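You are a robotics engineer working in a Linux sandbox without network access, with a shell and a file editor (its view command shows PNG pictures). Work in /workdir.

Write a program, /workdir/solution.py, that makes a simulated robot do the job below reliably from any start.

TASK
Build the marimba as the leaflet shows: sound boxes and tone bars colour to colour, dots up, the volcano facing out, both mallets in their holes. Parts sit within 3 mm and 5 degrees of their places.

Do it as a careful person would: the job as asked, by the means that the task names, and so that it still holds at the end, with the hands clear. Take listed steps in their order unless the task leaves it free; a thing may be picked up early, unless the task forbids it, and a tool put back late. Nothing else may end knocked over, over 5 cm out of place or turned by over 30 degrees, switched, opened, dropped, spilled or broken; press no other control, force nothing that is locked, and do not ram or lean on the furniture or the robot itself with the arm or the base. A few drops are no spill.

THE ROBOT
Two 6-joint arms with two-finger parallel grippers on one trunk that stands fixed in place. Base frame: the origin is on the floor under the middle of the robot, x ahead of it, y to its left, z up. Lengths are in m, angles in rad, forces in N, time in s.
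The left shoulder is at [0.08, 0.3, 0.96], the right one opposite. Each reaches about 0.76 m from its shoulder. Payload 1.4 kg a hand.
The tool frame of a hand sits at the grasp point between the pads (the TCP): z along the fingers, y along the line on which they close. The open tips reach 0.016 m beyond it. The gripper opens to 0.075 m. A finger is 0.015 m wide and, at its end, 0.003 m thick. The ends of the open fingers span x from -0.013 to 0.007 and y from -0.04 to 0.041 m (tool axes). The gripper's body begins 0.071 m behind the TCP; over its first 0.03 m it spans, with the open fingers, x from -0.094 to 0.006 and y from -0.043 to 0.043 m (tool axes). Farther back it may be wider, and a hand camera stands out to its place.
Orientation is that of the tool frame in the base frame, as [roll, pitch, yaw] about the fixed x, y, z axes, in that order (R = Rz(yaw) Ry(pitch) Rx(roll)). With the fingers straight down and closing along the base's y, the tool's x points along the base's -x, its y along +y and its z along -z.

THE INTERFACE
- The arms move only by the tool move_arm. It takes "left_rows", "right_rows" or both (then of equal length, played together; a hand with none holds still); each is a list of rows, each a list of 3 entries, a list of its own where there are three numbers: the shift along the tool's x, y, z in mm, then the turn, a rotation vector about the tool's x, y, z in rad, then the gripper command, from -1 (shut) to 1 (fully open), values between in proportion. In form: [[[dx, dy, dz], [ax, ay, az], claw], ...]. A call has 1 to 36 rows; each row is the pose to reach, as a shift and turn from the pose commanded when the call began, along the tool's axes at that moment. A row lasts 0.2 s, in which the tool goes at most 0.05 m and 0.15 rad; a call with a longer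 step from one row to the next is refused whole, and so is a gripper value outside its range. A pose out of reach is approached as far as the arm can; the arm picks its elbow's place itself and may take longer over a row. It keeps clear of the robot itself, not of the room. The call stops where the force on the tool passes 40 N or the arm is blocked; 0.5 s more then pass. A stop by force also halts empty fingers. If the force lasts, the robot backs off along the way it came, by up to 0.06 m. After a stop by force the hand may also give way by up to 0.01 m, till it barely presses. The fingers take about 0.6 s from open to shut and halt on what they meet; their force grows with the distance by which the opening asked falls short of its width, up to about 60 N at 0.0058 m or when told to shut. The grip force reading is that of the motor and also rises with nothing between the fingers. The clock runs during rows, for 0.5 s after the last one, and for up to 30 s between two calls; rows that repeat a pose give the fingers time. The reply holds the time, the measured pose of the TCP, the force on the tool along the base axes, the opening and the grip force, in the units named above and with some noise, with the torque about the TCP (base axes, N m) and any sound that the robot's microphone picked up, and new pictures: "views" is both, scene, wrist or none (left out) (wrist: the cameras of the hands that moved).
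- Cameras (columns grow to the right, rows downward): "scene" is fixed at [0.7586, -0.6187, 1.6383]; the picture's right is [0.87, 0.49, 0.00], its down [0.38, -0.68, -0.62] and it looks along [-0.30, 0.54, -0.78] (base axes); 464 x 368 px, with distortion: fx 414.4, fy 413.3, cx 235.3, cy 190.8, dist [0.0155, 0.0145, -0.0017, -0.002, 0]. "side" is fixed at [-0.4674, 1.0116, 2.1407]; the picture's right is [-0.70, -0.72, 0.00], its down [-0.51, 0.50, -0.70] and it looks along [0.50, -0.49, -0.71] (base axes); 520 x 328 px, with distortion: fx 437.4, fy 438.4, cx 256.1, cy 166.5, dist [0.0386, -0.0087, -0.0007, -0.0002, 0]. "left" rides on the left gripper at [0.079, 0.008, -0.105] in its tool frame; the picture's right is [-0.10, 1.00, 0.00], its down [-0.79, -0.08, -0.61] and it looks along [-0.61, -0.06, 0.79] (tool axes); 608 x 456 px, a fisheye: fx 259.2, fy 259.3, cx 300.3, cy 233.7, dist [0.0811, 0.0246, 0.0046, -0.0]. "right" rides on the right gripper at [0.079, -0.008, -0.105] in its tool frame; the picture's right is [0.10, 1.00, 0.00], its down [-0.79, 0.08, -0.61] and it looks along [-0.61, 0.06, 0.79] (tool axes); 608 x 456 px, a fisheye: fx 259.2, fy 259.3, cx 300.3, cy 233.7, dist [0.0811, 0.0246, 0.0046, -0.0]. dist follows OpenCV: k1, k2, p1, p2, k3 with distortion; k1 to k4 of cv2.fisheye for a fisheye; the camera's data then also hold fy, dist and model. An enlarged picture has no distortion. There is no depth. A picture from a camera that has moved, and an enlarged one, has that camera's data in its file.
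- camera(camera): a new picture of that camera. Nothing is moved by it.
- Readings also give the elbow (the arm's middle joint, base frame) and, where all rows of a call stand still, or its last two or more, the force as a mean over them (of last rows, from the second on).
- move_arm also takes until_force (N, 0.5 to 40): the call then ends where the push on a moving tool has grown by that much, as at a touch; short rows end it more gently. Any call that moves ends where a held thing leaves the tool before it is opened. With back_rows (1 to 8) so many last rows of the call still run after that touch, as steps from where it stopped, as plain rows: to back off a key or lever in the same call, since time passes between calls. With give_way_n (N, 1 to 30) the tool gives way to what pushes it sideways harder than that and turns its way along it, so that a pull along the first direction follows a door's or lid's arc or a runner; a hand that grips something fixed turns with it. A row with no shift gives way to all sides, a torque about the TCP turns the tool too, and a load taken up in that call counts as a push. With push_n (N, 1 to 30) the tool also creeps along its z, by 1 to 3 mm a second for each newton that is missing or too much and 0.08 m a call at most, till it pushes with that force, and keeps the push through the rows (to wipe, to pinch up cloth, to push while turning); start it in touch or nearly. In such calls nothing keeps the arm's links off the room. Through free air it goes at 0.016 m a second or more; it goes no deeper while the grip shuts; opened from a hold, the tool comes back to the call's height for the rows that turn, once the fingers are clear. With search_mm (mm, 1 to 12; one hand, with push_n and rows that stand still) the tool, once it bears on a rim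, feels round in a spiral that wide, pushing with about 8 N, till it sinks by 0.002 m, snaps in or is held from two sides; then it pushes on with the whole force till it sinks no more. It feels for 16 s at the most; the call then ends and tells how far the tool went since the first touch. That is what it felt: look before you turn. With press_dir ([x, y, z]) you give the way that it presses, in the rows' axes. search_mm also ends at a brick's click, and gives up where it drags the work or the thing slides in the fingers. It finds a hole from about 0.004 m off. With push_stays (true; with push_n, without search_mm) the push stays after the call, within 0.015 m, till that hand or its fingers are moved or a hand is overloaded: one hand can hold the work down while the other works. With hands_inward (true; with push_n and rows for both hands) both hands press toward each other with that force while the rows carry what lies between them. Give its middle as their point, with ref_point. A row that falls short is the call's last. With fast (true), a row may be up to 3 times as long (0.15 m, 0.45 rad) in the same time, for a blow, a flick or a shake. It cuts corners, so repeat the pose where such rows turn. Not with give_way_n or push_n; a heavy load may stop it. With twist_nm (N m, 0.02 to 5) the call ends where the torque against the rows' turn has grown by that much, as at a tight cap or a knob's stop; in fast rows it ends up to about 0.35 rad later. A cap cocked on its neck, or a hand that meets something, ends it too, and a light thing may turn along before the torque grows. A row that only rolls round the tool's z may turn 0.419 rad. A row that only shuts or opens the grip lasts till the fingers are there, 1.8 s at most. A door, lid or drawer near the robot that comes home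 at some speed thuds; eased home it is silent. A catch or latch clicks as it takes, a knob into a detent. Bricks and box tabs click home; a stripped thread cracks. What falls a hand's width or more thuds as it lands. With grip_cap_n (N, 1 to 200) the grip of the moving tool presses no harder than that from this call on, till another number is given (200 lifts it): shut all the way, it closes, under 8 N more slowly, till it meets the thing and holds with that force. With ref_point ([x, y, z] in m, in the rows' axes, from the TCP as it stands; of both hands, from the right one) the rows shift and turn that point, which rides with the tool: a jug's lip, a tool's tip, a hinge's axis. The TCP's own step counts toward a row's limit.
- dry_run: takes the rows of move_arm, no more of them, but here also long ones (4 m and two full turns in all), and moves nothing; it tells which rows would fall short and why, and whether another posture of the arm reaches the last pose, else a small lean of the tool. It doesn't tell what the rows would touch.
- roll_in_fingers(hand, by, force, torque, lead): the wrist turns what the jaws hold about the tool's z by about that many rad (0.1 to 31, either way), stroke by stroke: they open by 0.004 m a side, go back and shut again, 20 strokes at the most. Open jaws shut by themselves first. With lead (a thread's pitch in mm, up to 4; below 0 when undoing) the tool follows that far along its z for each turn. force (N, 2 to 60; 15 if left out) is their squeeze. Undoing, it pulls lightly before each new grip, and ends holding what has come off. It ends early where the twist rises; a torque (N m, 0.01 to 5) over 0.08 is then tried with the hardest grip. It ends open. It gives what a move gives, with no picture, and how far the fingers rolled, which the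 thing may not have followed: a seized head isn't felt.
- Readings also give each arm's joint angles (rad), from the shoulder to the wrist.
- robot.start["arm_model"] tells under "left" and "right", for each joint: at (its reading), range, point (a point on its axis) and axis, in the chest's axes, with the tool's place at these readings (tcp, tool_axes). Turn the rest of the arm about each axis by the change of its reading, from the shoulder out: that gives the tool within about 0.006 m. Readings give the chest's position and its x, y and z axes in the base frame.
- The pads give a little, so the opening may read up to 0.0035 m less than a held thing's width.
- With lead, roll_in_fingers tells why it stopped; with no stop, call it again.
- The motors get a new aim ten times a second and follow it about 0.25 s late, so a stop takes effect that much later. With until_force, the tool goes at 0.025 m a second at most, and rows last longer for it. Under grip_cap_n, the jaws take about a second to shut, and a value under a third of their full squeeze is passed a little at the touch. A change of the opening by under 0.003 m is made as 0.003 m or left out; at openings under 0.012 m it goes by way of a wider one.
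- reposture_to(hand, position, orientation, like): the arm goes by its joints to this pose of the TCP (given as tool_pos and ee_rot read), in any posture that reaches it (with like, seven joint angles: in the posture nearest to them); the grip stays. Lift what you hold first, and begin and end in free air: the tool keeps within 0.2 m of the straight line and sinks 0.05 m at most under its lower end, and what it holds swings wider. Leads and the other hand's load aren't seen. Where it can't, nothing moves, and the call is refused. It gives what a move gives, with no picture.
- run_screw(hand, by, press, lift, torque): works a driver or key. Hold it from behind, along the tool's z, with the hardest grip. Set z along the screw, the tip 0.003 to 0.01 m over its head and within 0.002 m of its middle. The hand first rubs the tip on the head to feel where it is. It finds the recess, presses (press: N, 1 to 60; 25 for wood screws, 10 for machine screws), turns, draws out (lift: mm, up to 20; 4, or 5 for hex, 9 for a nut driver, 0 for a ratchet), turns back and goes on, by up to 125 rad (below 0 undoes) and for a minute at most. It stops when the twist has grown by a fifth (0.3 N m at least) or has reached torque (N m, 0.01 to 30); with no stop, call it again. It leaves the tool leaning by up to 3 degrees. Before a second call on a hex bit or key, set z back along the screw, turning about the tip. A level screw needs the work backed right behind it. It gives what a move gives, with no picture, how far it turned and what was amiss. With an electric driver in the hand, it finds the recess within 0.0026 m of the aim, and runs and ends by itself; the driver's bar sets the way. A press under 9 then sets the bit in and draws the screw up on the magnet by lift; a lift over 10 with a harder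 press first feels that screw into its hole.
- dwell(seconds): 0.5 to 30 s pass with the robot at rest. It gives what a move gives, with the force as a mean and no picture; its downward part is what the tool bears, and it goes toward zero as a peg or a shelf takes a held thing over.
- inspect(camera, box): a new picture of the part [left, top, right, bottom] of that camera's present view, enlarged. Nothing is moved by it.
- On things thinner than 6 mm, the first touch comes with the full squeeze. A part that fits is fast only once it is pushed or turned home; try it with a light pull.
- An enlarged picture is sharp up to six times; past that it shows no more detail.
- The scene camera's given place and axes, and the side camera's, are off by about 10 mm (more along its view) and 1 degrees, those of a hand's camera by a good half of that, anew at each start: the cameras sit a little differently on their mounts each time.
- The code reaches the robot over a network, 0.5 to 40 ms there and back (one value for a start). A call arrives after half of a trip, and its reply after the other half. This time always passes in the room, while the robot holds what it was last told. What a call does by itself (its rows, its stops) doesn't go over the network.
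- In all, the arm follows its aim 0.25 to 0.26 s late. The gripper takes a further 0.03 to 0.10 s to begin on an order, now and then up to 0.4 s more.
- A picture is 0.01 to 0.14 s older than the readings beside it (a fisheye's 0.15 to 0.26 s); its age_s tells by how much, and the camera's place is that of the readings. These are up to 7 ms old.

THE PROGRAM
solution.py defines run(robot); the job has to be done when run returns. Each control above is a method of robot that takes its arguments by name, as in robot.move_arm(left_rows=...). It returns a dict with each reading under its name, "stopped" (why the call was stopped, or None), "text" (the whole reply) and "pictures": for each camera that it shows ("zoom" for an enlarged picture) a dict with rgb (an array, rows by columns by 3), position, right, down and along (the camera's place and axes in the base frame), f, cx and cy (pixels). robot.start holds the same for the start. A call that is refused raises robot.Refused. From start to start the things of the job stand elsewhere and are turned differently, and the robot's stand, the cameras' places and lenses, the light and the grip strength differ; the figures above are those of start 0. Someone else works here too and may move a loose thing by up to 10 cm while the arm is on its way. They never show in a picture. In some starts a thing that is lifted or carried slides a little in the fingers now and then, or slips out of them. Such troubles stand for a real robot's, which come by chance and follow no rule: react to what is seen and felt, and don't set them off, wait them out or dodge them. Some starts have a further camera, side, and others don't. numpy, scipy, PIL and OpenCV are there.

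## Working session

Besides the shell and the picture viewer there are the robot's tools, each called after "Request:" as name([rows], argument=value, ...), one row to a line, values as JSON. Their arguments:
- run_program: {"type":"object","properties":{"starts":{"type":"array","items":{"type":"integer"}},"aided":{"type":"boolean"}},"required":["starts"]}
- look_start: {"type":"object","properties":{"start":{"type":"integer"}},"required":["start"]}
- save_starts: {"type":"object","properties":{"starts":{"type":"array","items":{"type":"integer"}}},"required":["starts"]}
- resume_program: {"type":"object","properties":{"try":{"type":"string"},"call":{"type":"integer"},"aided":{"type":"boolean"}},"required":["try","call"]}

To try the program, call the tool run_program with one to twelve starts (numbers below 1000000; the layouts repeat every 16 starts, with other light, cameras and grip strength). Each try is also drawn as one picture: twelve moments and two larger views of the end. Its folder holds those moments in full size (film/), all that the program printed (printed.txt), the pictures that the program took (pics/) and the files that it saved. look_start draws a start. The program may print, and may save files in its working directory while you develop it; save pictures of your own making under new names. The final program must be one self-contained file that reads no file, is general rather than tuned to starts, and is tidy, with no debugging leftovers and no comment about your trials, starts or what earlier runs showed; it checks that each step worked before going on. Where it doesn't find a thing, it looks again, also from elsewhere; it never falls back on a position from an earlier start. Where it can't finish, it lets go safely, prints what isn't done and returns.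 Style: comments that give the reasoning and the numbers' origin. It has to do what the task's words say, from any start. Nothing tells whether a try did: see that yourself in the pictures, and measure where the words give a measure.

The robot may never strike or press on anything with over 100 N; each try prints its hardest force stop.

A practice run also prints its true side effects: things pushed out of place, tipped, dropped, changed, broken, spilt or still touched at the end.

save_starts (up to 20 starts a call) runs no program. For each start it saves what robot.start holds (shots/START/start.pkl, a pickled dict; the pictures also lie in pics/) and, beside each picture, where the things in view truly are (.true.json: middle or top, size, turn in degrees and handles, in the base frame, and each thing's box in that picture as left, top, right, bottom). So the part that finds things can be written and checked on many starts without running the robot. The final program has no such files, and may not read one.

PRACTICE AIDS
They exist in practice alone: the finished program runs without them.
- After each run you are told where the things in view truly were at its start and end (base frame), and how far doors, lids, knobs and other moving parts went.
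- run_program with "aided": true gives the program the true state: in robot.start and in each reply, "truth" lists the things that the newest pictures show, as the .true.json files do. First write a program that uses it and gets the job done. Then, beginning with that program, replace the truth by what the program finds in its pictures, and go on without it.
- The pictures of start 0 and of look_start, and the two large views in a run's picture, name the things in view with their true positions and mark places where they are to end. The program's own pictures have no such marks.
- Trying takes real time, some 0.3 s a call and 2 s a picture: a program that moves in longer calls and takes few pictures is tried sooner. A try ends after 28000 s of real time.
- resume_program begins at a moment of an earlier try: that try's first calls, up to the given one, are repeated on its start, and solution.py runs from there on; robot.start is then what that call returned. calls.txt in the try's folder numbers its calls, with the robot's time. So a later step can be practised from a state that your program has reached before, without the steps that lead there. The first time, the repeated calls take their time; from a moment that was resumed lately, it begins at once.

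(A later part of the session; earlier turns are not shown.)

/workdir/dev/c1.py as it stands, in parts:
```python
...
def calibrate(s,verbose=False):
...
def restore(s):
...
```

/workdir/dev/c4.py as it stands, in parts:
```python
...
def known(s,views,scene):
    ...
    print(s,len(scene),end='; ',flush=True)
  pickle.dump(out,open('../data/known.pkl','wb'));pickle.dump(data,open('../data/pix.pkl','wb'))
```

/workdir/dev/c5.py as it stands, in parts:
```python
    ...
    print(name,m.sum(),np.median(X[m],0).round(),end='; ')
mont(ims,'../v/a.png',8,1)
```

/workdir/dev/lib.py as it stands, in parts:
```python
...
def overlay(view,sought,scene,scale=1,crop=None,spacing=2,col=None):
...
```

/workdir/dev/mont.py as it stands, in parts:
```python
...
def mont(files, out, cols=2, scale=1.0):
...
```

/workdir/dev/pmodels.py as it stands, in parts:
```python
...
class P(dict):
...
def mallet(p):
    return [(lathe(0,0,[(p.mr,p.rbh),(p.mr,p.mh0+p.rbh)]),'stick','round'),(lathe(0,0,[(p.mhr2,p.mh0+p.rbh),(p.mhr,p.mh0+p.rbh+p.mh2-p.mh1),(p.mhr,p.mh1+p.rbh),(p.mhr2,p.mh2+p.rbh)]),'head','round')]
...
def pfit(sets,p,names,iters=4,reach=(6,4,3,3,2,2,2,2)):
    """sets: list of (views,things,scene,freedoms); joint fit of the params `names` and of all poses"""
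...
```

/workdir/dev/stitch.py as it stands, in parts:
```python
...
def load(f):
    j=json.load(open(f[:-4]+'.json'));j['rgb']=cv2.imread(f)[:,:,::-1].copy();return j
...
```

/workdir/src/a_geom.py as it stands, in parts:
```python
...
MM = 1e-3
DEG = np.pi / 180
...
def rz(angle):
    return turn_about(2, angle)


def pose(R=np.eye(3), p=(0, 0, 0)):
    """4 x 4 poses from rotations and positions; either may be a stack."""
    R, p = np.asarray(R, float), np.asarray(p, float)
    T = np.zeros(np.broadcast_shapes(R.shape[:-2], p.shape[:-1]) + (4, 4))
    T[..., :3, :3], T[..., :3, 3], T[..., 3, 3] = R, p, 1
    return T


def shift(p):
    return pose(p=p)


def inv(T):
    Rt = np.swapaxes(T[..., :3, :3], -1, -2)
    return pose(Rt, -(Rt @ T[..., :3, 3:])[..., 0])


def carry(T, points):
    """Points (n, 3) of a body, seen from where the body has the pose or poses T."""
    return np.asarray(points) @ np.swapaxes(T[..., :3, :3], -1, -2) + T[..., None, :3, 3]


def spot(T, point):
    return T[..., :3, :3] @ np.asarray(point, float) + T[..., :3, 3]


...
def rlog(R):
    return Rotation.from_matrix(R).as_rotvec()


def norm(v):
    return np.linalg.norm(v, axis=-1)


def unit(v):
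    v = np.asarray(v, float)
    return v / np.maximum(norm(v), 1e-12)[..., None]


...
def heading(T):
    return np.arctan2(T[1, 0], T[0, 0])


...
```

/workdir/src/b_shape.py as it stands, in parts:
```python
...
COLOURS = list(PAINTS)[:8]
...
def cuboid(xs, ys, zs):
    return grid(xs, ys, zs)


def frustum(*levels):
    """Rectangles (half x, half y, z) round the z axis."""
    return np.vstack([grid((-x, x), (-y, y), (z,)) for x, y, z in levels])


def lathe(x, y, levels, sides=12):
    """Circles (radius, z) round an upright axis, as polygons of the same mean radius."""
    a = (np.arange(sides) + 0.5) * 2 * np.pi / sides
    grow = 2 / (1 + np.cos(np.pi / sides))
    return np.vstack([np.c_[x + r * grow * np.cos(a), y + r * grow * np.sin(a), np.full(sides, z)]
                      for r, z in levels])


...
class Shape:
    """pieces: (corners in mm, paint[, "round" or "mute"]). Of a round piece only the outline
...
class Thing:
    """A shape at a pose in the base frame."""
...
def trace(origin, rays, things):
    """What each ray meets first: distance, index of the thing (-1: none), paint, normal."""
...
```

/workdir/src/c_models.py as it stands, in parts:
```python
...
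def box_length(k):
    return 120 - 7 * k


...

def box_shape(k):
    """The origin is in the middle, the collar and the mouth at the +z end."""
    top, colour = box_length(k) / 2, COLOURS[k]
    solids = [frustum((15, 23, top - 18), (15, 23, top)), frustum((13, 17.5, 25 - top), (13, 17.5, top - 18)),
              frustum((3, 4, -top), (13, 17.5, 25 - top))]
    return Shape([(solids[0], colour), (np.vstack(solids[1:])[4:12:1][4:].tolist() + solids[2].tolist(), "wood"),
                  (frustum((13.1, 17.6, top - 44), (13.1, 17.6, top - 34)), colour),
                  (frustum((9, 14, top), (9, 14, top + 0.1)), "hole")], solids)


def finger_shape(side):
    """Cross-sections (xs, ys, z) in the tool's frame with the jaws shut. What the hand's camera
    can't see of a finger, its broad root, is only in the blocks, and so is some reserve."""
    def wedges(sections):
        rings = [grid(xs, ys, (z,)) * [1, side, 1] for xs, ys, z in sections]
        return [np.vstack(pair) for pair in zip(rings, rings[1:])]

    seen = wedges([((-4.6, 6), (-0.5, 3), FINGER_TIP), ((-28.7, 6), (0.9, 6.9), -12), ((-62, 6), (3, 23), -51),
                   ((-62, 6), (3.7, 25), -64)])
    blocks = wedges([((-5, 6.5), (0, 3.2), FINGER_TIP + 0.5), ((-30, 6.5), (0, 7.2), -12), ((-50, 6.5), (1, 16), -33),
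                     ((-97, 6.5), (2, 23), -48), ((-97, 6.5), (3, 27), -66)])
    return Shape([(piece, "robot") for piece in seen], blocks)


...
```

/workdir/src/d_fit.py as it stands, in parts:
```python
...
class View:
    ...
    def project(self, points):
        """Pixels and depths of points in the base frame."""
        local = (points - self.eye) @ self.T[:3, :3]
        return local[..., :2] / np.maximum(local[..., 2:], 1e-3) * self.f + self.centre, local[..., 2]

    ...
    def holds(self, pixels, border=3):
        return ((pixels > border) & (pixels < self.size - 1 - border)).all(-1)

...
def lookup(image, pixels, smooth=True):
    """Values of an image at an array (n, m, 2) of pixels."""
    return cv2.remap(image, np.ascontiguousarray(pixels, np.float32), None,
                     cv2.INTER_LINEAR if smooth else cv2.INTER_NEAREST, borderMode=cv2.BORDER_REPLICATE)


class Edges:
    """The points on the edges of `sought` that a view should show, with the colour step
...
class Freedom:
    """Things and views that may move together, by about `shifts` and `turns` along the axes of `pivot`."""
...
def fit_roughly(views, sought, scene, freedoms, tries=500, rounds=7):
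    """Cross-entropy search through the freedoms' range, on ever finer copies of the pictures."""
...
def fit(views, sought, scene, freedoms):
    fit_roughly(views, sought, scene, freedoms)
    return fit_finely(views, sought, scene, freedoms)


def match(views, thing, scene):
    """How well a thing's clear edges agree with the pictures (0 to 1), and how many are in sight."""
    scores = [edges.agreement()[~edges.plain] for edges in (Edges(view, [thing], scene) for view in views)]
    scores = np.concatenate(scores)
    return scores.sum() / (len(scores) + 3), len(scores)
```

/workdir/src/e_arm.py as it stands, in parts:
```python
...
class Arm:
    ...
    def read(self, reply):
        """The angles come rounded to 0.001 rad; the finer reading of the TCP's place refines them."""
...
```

View /workdir/v/a.png

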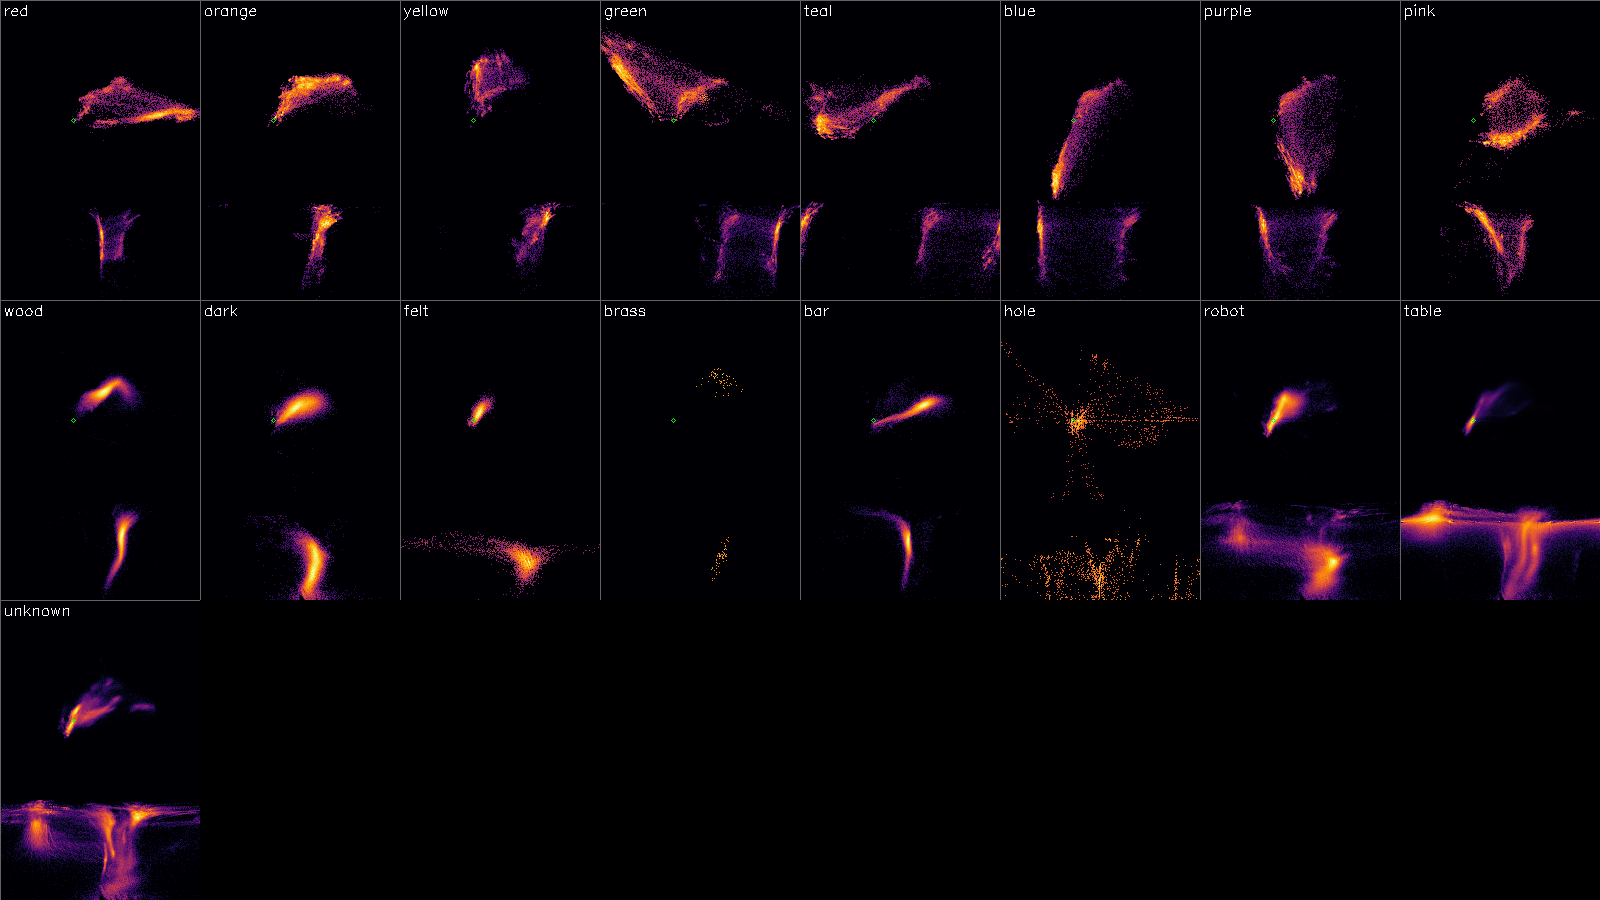

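```bash
cd /workdir/dev && cat > c6.py <<'EOF'
from c1 import *
import pmodels as pm
from pmodels import P,pfit
K=pickle.load(open('../data/known.pkl','rb'))
p=P(cz=18,cx=15,cy=23,bx=13,by=17.5,tap=25,tapk=0,tx=3,ty=4,band0=34,band1=44,bandk=0,ix=9,iy=14,len0=120)
def sbox(p,k):
    t=(p.len0-7*k)/2;c=COLOURS[k];d=k-3.5
    return [(frustum((p.cx,p.cy,t-p.cz),(p.cx,p.cy,t)),c),(frustum((p.bx,p.by,t-p.cz),(p.bx,p.by,-t+p.tap+p.tapk*d),(p.tx,p.ty,-t)),'wood'),
      (frustum((p.bx+.1,p.by+.1,t-p.band0-p.bandk*d),(p.bx+.1,p.by+.1,t-p.band1-p.bandk*d)),c),(frustum((p.ix,p.iy,t),(p.ix,p.iy,t+.1)),'hole')]
pm.sbox=sbox
sets=[]
for s in (3,4,9,12,15):
    arms,views,scene=restore(s);vs=[v for v in views if v.good];th=[pm.Thing(n,BOXES[COLOURS.index(n.split()[0])],T) for n,T in K[s].items() if 'box' in n and T[2,3]<.76]
    for v in vs: v.rgb=None
    fr=[Freedom([t],t.T,.002,.04) for t in th];sets.append((vs,th,scene+th,fr))
pfit(sets,p,list(p),iters=8,reach=(8,6,5,4,3,3,2,2))
ims=[]
for vs,th,sc,fr in sets[:3]:
    for t in th[:4]:
        v=max(vs,key=lambda v:len(Edges(v,[t],sc)));v.raw=((v.raw/255.)**.7*255).astype(np.uint8);uv=v.project(t.T[:3,3])[0];im=overlay(v,[t],sc,3,col=(255,0,255),spacing=1.5)
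        ims.append(cv2.getRectSubPix(im,(440,400),tuple(uv*3)))
mont(ims,'../v/a.png',4)
EOF
time python c6.py
```

```text
cz=20.4 cx=13.6 cy=23.1 bx=13.4 by=18.4 tap=20.2 tapk=0.0 tx=2.4 ty=3.2 band0=36.3 band1=48.4 bandk=-0.0 ix=12.5 iy=14.9 len0=120.5
real	0m10.309s
user	0m14.095s
sys	0m0.730s
```

View /workdir/v/a.png

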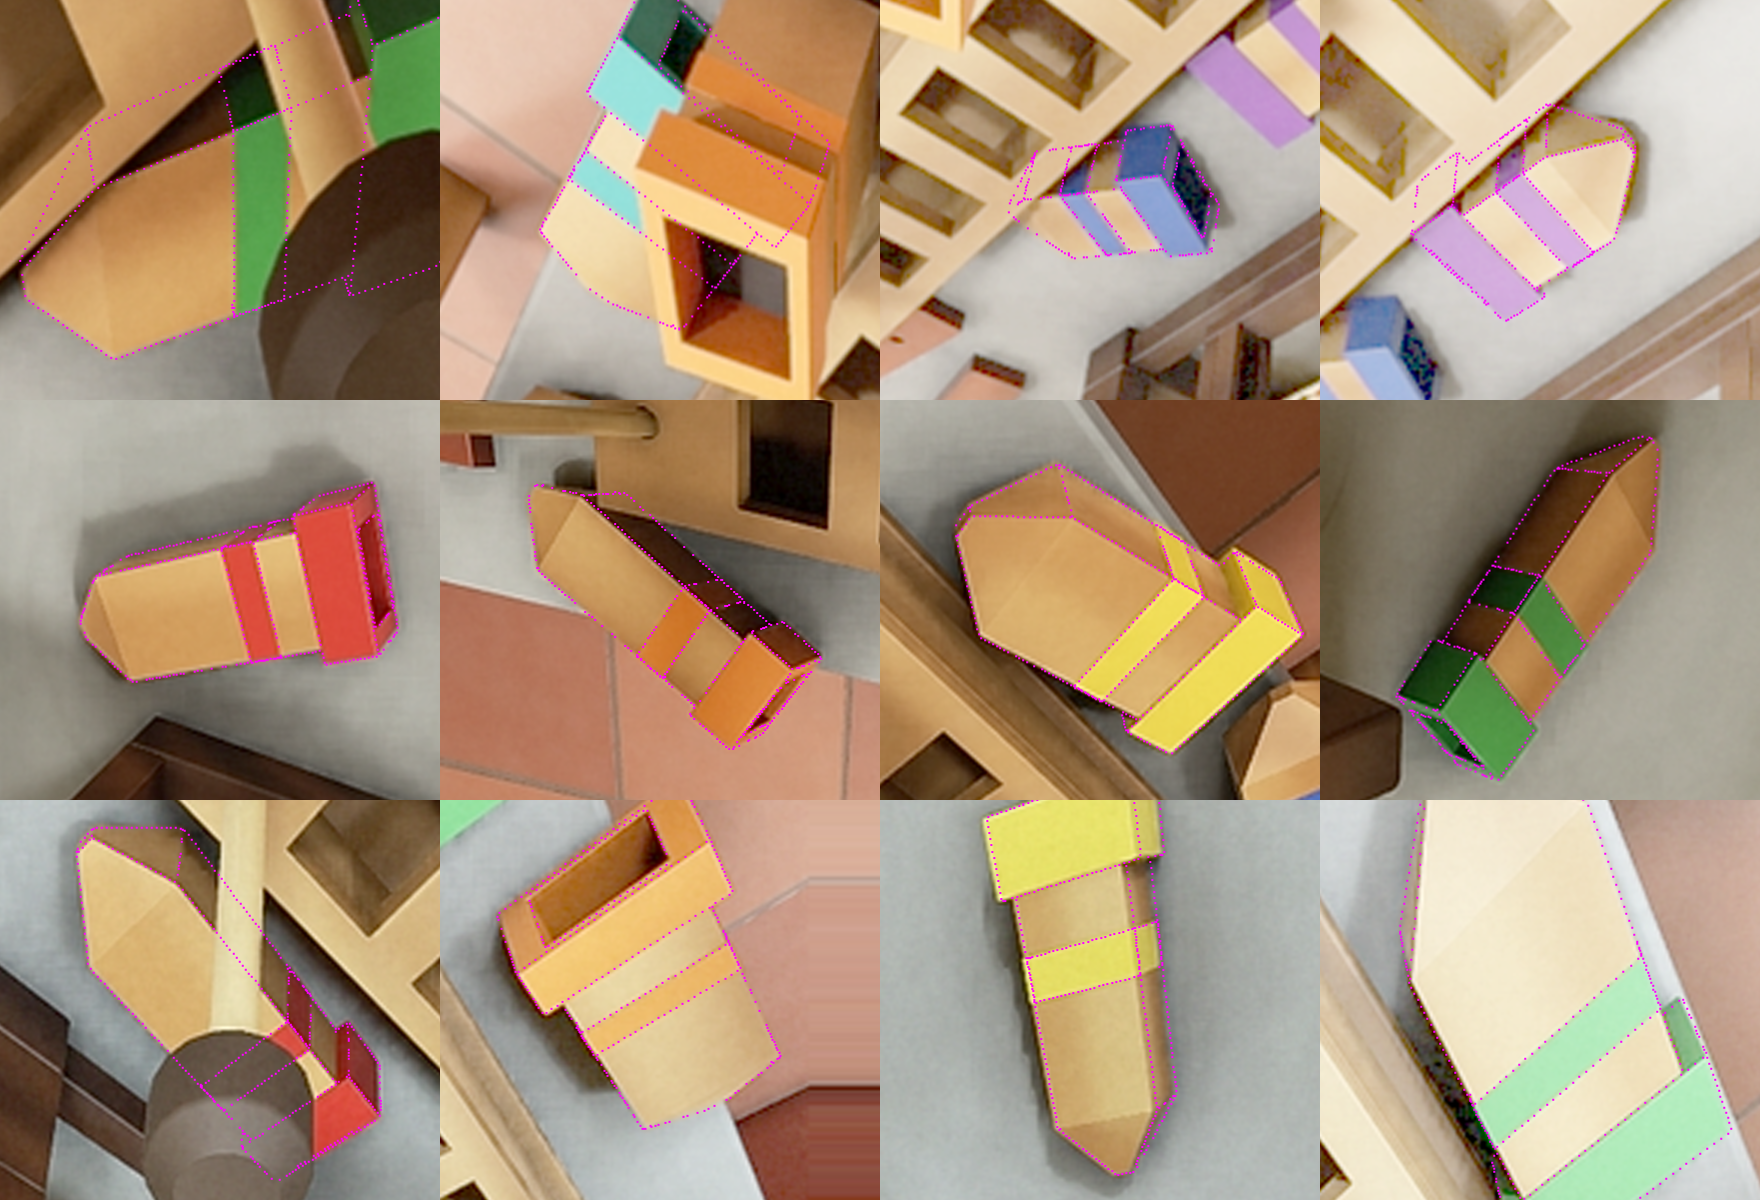

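```bash
cd /workdir/dev && python - <<'EOF'
s=open('c6.py').read()
s=s.replace("p=P(cz=18,cx=15,cy=23,bx=13,by=17.5,tap=25,tapk=0,tx=3,ty=4,band0=34,band1=44,bandk=0,ix=9,iy=14,len0=120)","p=P(cz=20,cx=15,cy=23,bx=13.4,by=18,tap=20,tapk=0,tx=2.4,ty=3.2,band0=36,band1=48,bandk=0,ix=8,iy=15,len0=120)")
s=s.replace(" and T[2,3]<.76","").replace("(3,4,9,12,15)","(3,4,9,12,15,2,6,8)").replace("iters=8,reach=(8,6,5,4,3,3,2,2)","iters=6,reach=(3,3,2,2,2,2)")
s=s[:s.index("ims=[]")]
open('c6.py','w').write(s)
EOF
python c6.py
cat > c7.py <<'EOF'
from c1 import *
# top-down orthophoto from the calibrated wrist views, at a chosen height
def ortho(s,z=.745):
    arms,views,scene=restore(s);X,Y=np.meshgrid(np.arange(1.05,.1,-.0025),np.arange(.75,-.75,-.0025),indexing='ij');Pt=np.stack([X,Y,X*0+z],-1)
    best=np.zeros(X.shape);im=np.zeros(X.shape+(3,),np.uint8)
    for v in views:
        if v.camera not in arms: continue
        uv,d=v.project(Pt);w=(unit(v.eye-Pt)[...,2])**3*v.holds(uv)*(d>.05)*((uv[...,1]<370)|(np.abs(uv[...,0]-304)>290));c=lookup(v.raw,uv);m=w>best;im[m]=c[m];best[m]=w[m]
    im=im[:,:,::-1].copy()
    for x in np.arange(.2,1.01,.1): cv2.line(im,(0,round((1.05-x)/.0025)),(8,round((1.05-x)/.0025)),(0,255,0));cv2.putText(im,f'{x:.1f}',(10,round((1.05-x)/.0025)+4),0,.4,(0,255,0))
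    for y in np.arange(-.7,.71,.1): cv2.line(im,(round((.75-y)/.0025),0),(round((.75-y)/.0025),8),(0,255,0));cv2.putText(im,f'{y:.1f}',(round((.75-y)/.0025)-10,20),0,.35,(0,255,0))
    cv2.putText(im,str(s),(560,370),0,.8,(0,255,0),2);return im
mont([ortho(s) for s in (0,1,2,4,7,11,13,14,12)],'../v/a.png',3)
EOF
python c7.py
```

```text
cz=19.9 cx=14.9 cy=23.1 bx=14.0 by=18.4 tap=20.2 tapk=-0.0 tx=2.3 ty=3.3 band0=35.9 band1=48.0 bandk=-0.0 ix=10.6 iy=14.8 len0=119.9
```

View /workdir/v/a.png

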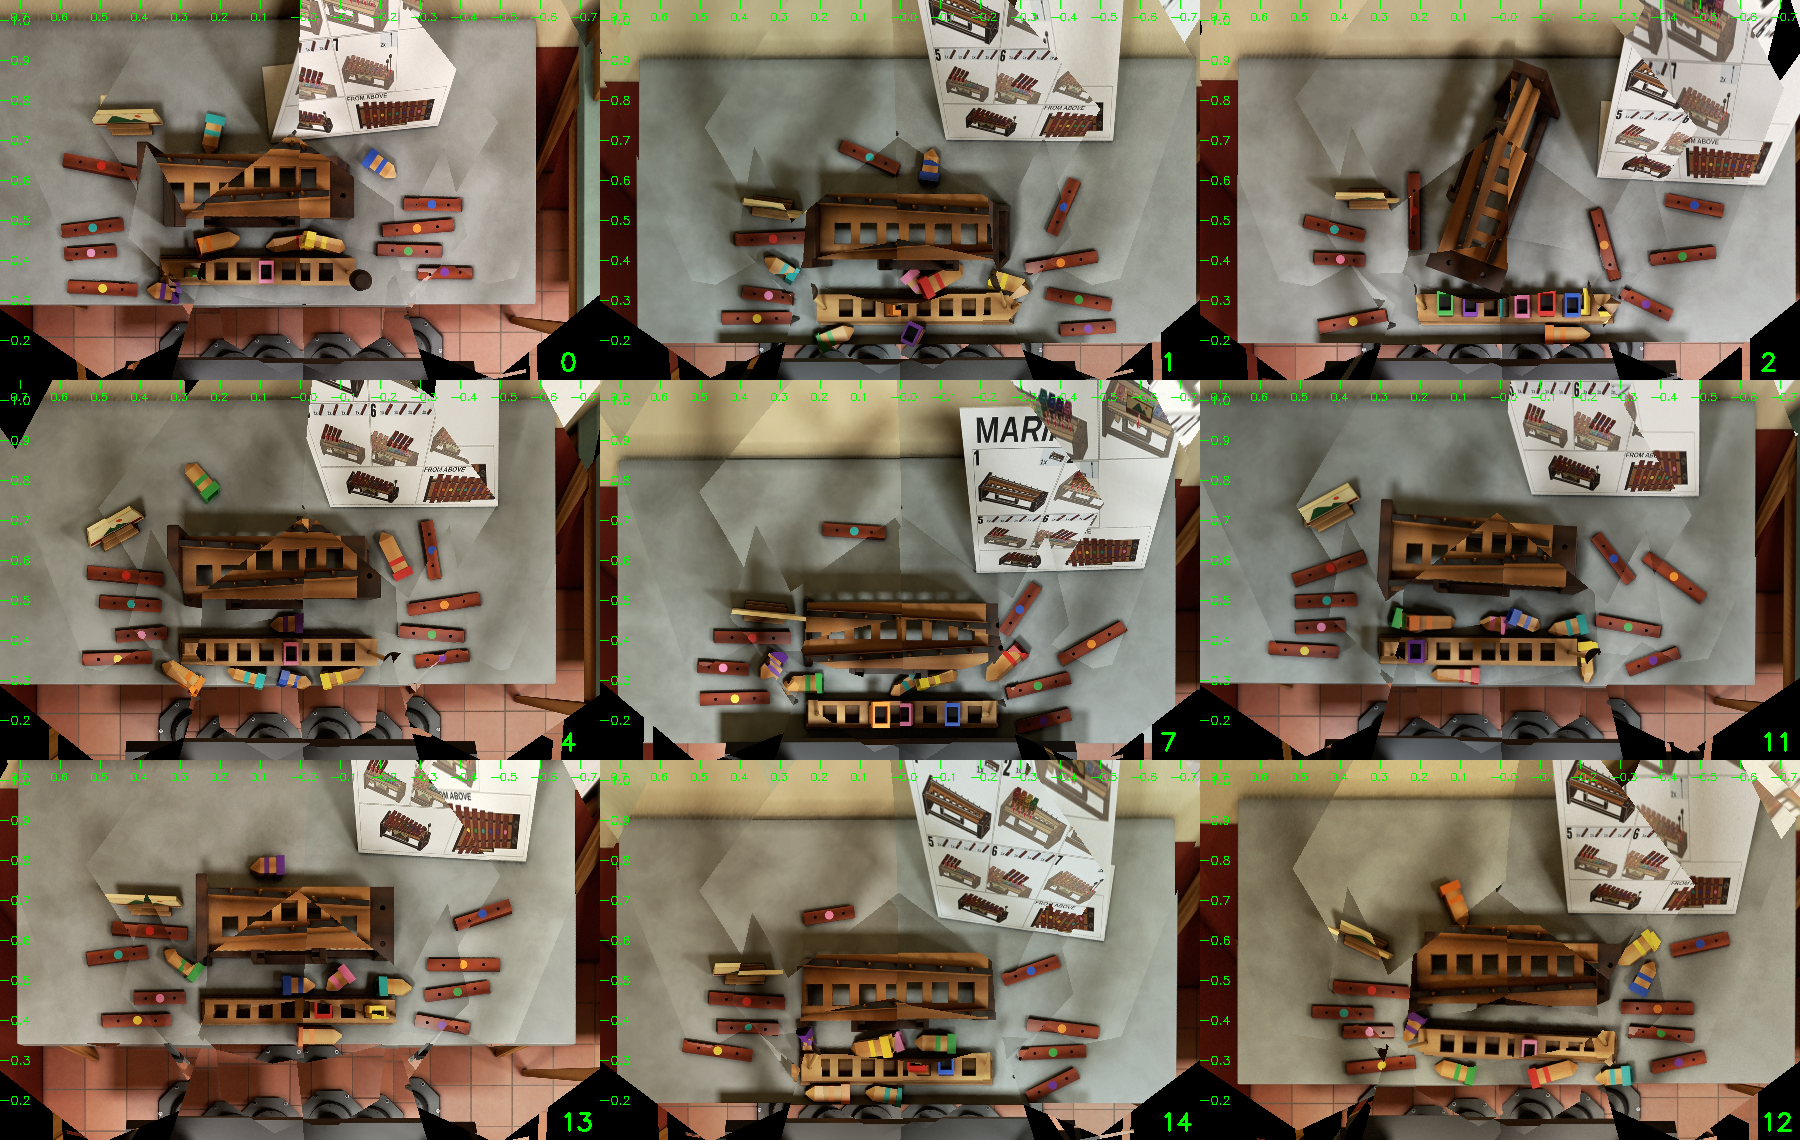

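```bash
cd /workdir
cd dev && cat > c8.py <<'EOF'
from c1 import *
ims=[]
for s,c in((1,(.535,.32,.78)),(12,(.585,.35,.78)),(14,(.525,.38,.78)),(11,(.715,.425,.78))):
    arms,views,scene=restore(s);c=np.array(c)
    vs=[v for v in views if v.holds(v.project(c)[0],50) and v.project(c)[1]>0 and trace(v.eye,unit(c-v.eye)[None],scene[:1]+v.riders+v.others)[1][0]<0]
    vs=sorted(vs,key=lambda v:norm(v.eye-c)/v.f)[:4]
    for v in (vs*4)[:4]:
        k=2.2*norm(v.eye-c)/v.f*1000;ims.append(cv2.getRectSubPix(cv2.resize(((v.raw[:,:,::-1]/255.)**.8*255).astype(np.uint8),None,fx=k,fy=k,interpolation=cv2.INTER_CUBIC),(440,330),tuple(v.project(c)[0]*k)))
mont(ims,'../v/a.png',4)
EOF
python c8.py
```

```text
(no output)
```

View /workdir/v/a.png

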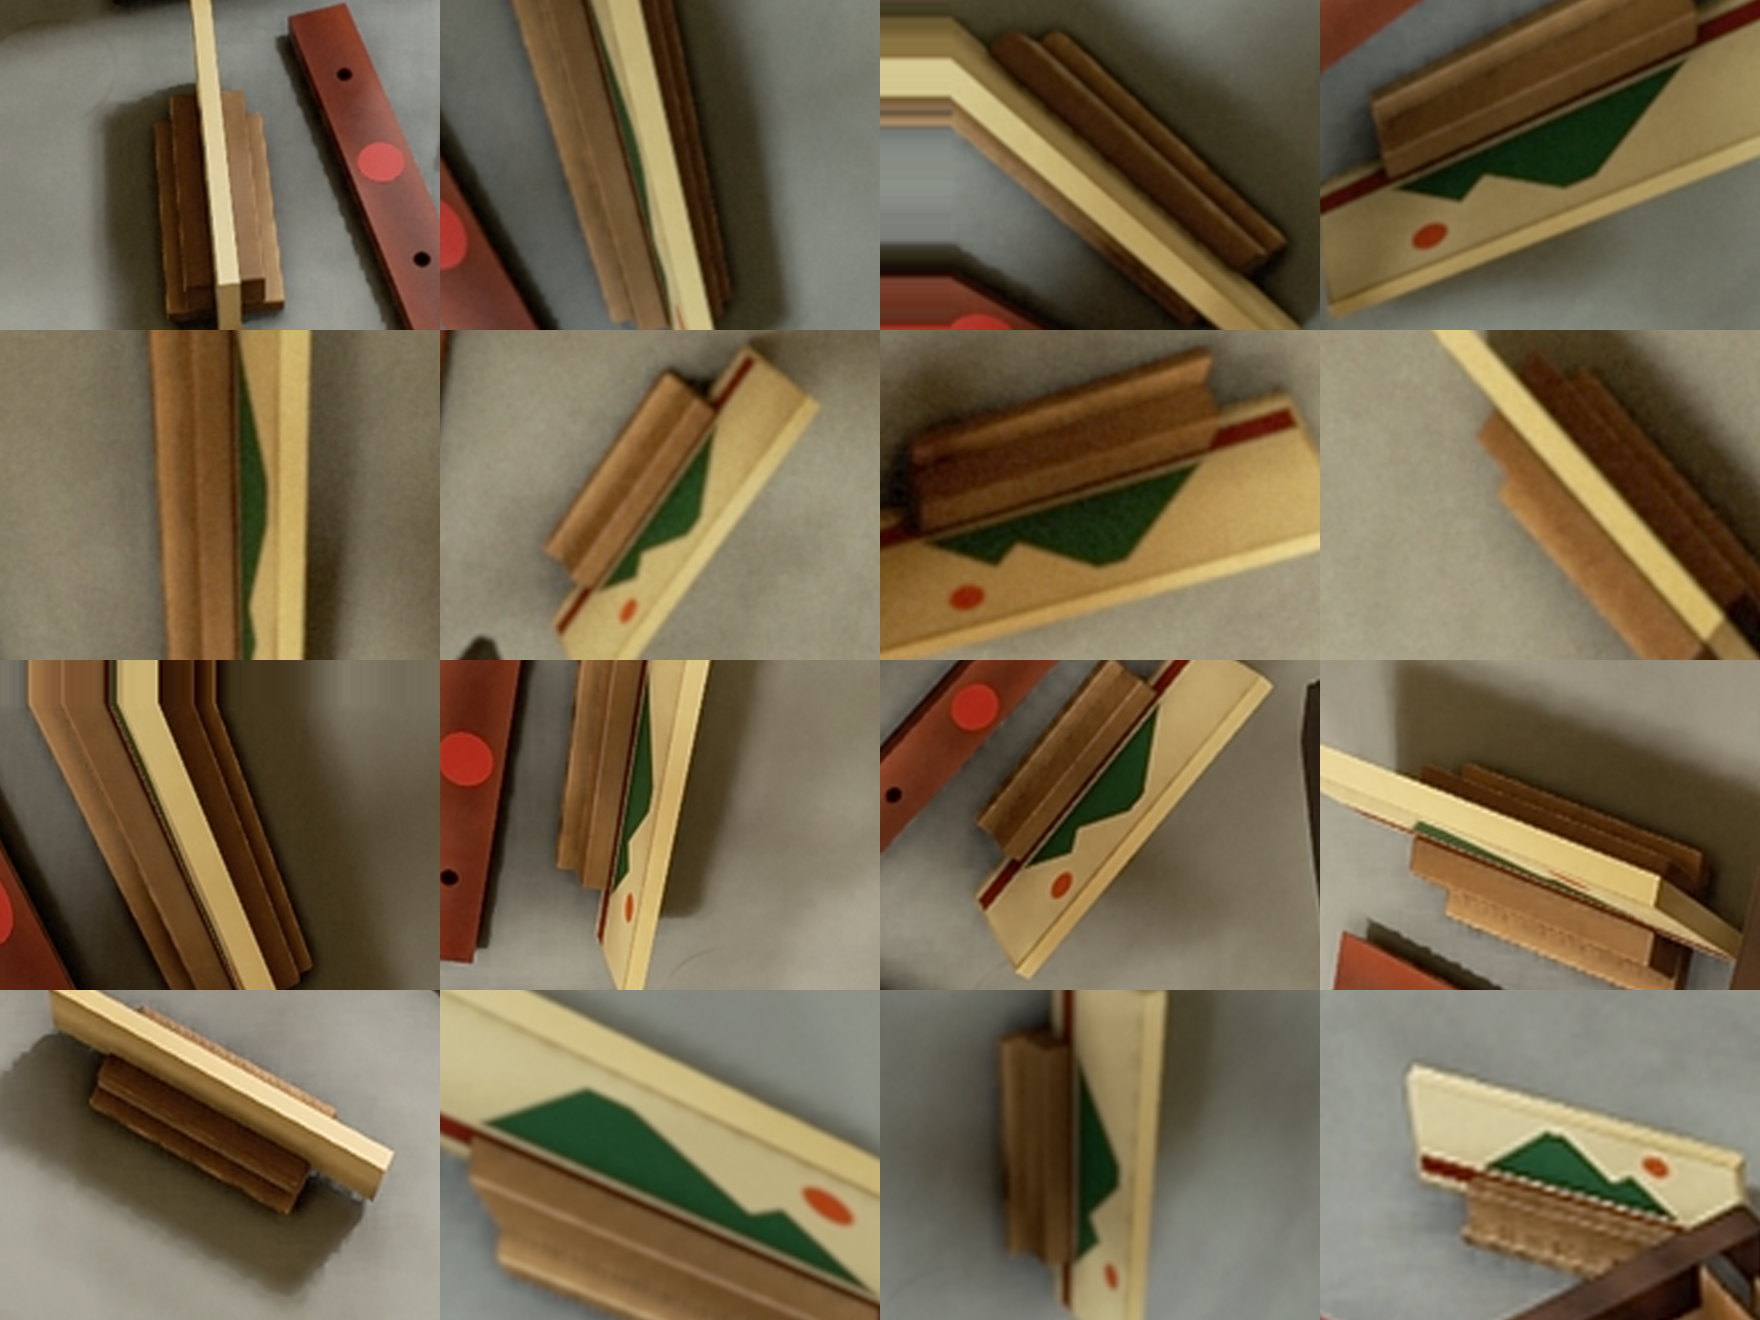

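```bash
cd /workdir && python - <<'EOF'
s=open('src/c_models.py').read()
a=s.index('def box_shape');b=s.index('def finger_shape')
s=s[:a]+'''def box_shape(k):
    """The origin is in the middle, the collar and the mouth at the +z end."""
    top, colour = box_length(k) / 2, COLOURS[k]
    collar = frustum((15, 23, top - 20), (15, 23, top))
    body = frustum((2.3, 3.3, -top), (14, 18.4, 20 - top), (14, 18.4, top - 20))
    band, mouth = frustum((14.1, 18.5, top - 48), (14.1, 18.5, top - 36)), frustum((10.6, 14.8, top), (10.6, 14.8, top + 0.1))
    return Shape([(collar, colour), (body, "wood"), (band, colour), (mouth, "hole")], [collar, body[4:], body[:8]])


'''+s[b:]
open('src/c_models.py','w').write(s)
EOF
cd dev && cat > c9.py <<'EOF'
from c1 import *
import pmodels as pm
from pmodels import P,pfit
K=pickle.load(open('../data/known.pkl','rb'))
p=P(pl=80,pt=3.5,ph=65,pz=6,stl=45,stw=16,sth=20,stb=24,stbh=6,sts=4.5)
pm.panel=lambda p:[(cuboid((-p.pl,p.pl),(-p.pt,p.pt),(p.pz,p.pz+p.ph)),'cream')]
pm.stand=lambda p:[(cuboid((-p.stl,p.stl),(-p.stb,p.stb),(0,p.stbh)),'wood')]+[(cuboid((-p.stl,p.stl),(s*p.sts,s*p.stw),(p.stbh,p.sth)),'wood') for s in(-1,1)]
sets=[]
for s,c in((1,(.535,.325,-98)),(12,(.59,.35,-118)),(14,(.525,.38,-90)),(11,(.715,.425,-60)),(7,(.482,.335,-98)),(13,(.69,.385,-90)),(0,(.73,.425,-88)),(2,(.555,.335,-92)),(4,(.675,.455,-60))):
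    arms,views,scene=restore(s);vs=[v for v in views if v.camera in arms and v.holds(v.project(np.r_[c[:2],.77])[0])]
    for v in vs: v.rgb=None
    th=[pm.Thing(n,Shape(getattr(pm,n)(p)),pose(rz(c[2]*DEG),(*c[:2],.74))) for n in('panel','stand')];sc=scene+th
    f=Freedom(th,th[0].T,(.012,.012,0),(0,0,.1));fit_roughly(vs,th,sc,[f],1500,10);fit(vs,th,sc,[f])
    sets.append((vs,th,sc,[Freedom([th[0]],th[0].T,(.003,.002,0),(.03,0,.02)),Freedom([th[1]],th[1].T,(.003,.002,0),(0,0,.02))]))
pfit(sets,p,list(p),iters=8,reach=(10,8,6,5,4,3,3,2))
ims=[]
for vs,th,sc,fr in sets:
    D=inv(th[1].T)@th[0].T;print(th[1].T[:2,3].round(3),round(heading(th[1].T)/DEG),D[:3,3]*1000,rlog(D[:3,:3])/DEG,match(vs,th[0],sc))
    v=max(vs,key=lambda v:-(unit(v.eye-th[0].centre)@th[0].T[:3,1])/norm(v.eye-th[0].centre)**.5*v.holds(v.project(th[0].centre)[0],60)*(v.project(th[0].centre)[0][1]<340))
    X,Z=np.meshgrid(np.arange(-100,100,1/3),np.arange(90,-10,-1/3));im=lookup(v.raw[:,:,::-1].copy(),v.project(carry(th[0].T,np.stack([X,X*0-p.pt,Z],-1)*MM))[0]);im=((im/255.)**.7*255).astype(np.uint8)
    for x in range(0,600,30): im[::30,x]=(255,0,0);im[1::30,x]=(255,0,0);im[::30,x+1]=(255,0,0);im[1::30,x+1]=(255,0,0)
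    ims.append(im)
for vs,th,sc,fr in sets[:3]:
    v=max(vs,key=lambda v:len(Edges(v,th,sc)));ims.append(cv2.getRectSubPix(overlay(v,th,sc,2,col=(255,0,255)),(600,300),tuple(v.project(th[1].centre)[0]*2)))
mont(ims,'../v/a.png',3)
EOF
python c9.py
```

```text
pl=79.9 pt=4.2 ph=61.5(±0.3) pz=10.8(±0.3) stl=49.5 stw=17.3 sth=24.6(±0.2) stb=25.0 stbh=5.8(±0.2) sts=1.1(±1.9)
[0.53 0.32] -98 [-0.78 -0.18  0.  ] [ 0.15 -0.   -0.33] (np.float64(0.7517303531696883), 375)
[0.59 0.34] -115 [ 0.42 -0.28  0.  ] [ 0.17  0.   -0.1 ] (np.float64(0.8193351854070582), 383)
[0.52 0.39] -89 [-1.21  0.66  0.  ] [ 0.81 -0.   -0.02] (np.float64(0.6852303191796444), 280)
[0.72 0.42] -61 [ 0.91 -1.24  0.  ] [-0.3   0.   -0.53] (np.float64(0.8484600678053085), 177)
[0.47 0.34] -96 [-0.08 -0.75  0.  ] [-0.37  0.   -0.24] (np.float64(0.817960710168662), 369)
[0.69 0.37] -92 [ 0.58 -0.97  0.  ] [-0.12  0.   -0.09] (np.float64(0.8461304905601784), 296)
[0.74 0.42] -89 [ 0.66 -0.81  0.  ] [-0.08  0.   -0.24] (np.float64(0.9093120667459832), 185)
[0.55 0.33] -90 [-0.33 -0.27  0.  ] [-0.14  0.   -0.22] (np.float64(0.814612840643403), 446)
[0.67 0.46] -61 [-0.6  -0.34  0.  ] [ 0.36  0.   -0.19] (np.float64(0.8213491165171531), 139)
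```

View /workdir/v/a.png

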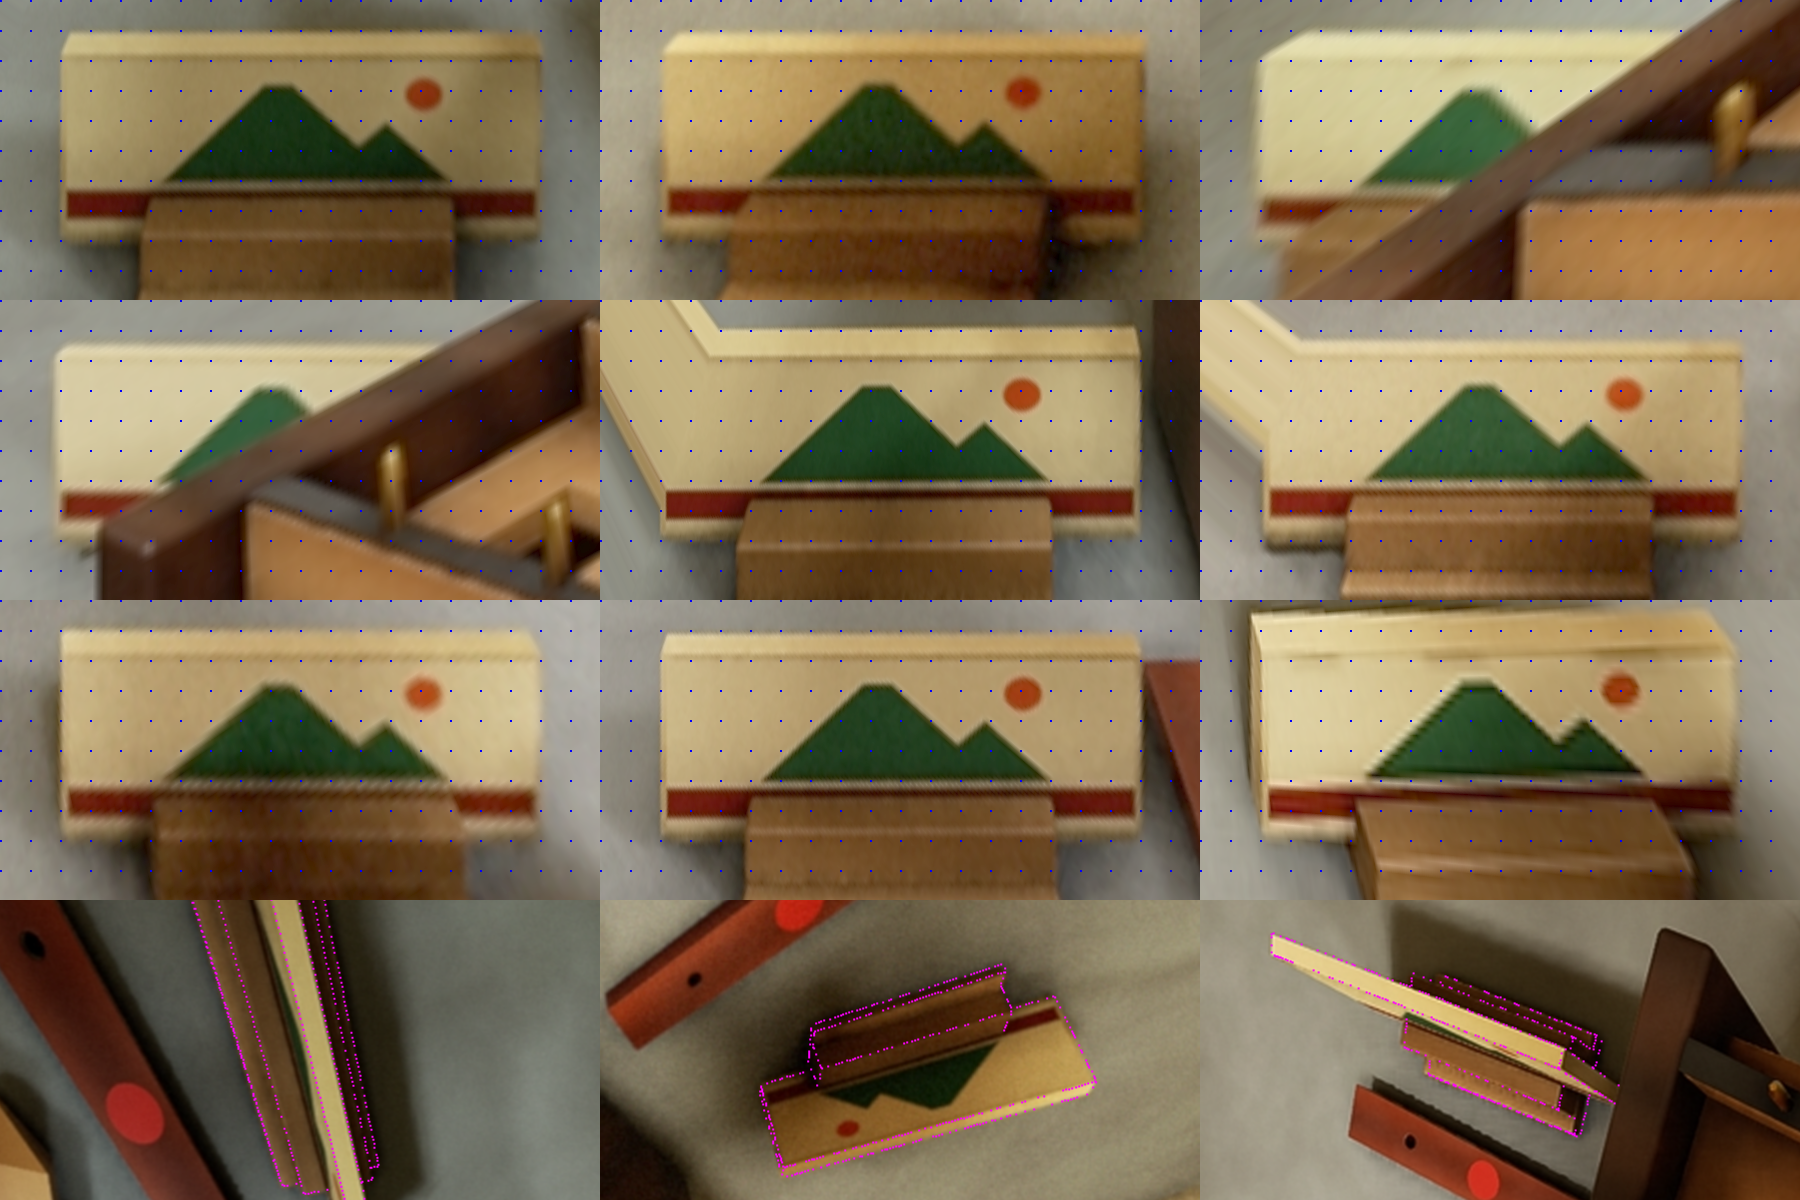

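```bash
cd /workdir/dev && cat > c10.py <<'EOF'
from c1 import *
import pmodels as pm
from pmodels import P,pfit
K=pickle.load(open('../data/known.pkl','rb'))
p=P(mr=3.5,h0=175,h1=181,h2=194,h3=200,r0=8,r1=12,r3=8)
pm.mallet=lambda p:[(lathe(0,0,[(p.mr,8),(p.mr,p.h0)]),'stick','round'),(lathe(0,0,[(p.r0,p.h0),(p.r1,p.h1),(p.r1,p.h2),(p.r3,p.h3)],16),'head','round')]
sets=[]
for s,c in((1,(.275,-.04)),(9,(.325,-.04)),(14,(.275,.01)),(13,(.425,.01)),(0,(.375,.11)),(6,(.325,-.04)),(4,(.375,.06))):
    arms,views,scene=restore(s);vs=[v for v in views if v.good]
    for v in vs: v.rgb=None
    R=Thing('rack',RACK,pose(rz(-np.pi/2),(*c,.74)));sc=scene+[R]+[Thing(n,BOXES[COLOURS.index(n.split()[0])],T) for n,T in K[s].items() if 'box' in n]
    fit(vs,[R],sc,[Freedom([R],R.T,(.005,.005,0),(0,0,.02))])
    th=[pm.Thing('mallet',Shape(pm.mallet(p)),R.T@shift((d*.222,0,0))) for d in(-1,1)];sc+=th
    for t in th: fit(vs,[t],sc,[Freedom([t],t.T@shift((0,0,.03)),(.001,.001,0),(.04,.04,0))])
    sets.append((vs,th,sc,[Freedom([t],t.T@shift((0,0,.03)),(.001,.001,0),(.03,.03,0)) for t in th]))
pfit(sets,p,list(p),iters=8,reach=(12,10,8,6,4,3,3,2))
ims=[]
for vs,th,sc,fr in sets:
    print([(rlog((inv(sc[2].T)@t.T)[:3,:3])/DEG)[:2] for t in th],end='')
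    for t in th[:1]:
        c=spot(t.T,(0,0,.17));v=min([v for v in vs if v.holds(v.project(c)[0],40) and v.project(c)[0][1]<380],key=lambda v:unit(v.eye-c)[2]);v.raw=((v.raw/255.)**.6*255).astype(np.uint8);ims.append(cv2.getRectSubPix(overlay(v,th,sc,3,col=(255,0,255)),(440,400),tuple(v.project(c)[0]*3)))
mont(ims,'../v/a.png',4)
arms,views,scene=restore(0);mont([v.raw[:,:,::-1] for v in views if v.camera=='scene'][::3]+[views[-6].raw[:,:,::-1]],'../v/b.png',3)
for v in [v for v in views if v.camera=='scene'][::3]: print(v.f,v.centre)
EOF
python c10.py
```

```text
mr=3.9 h0=180.1(±0.4) h1=185.0 h2=198.6(±0.5) h3=199.2 r0=8.7(±0.5) r1=12.8 r3=12.7
[array([ 0.03, -0.05]), array([0.07, 0.14])][array([-0.05,  0.18]), array([ 0.12, -0.09])][array([ 0.15, -0.09]), array([-0.07, -0.17])][array([-0.08, -0.15]), array([-0.12, -0.3 ])][array([-0.21,  0.06]), array([-0.24,  0.17])][array([-0.2 , -0.11]), array([ 0.16, -0.15])][array([-0.16,  0.1 ]), array([-0.19,  0.09])]825.5 [464.2 320.5]
800.1 [23.6  7.6]
```

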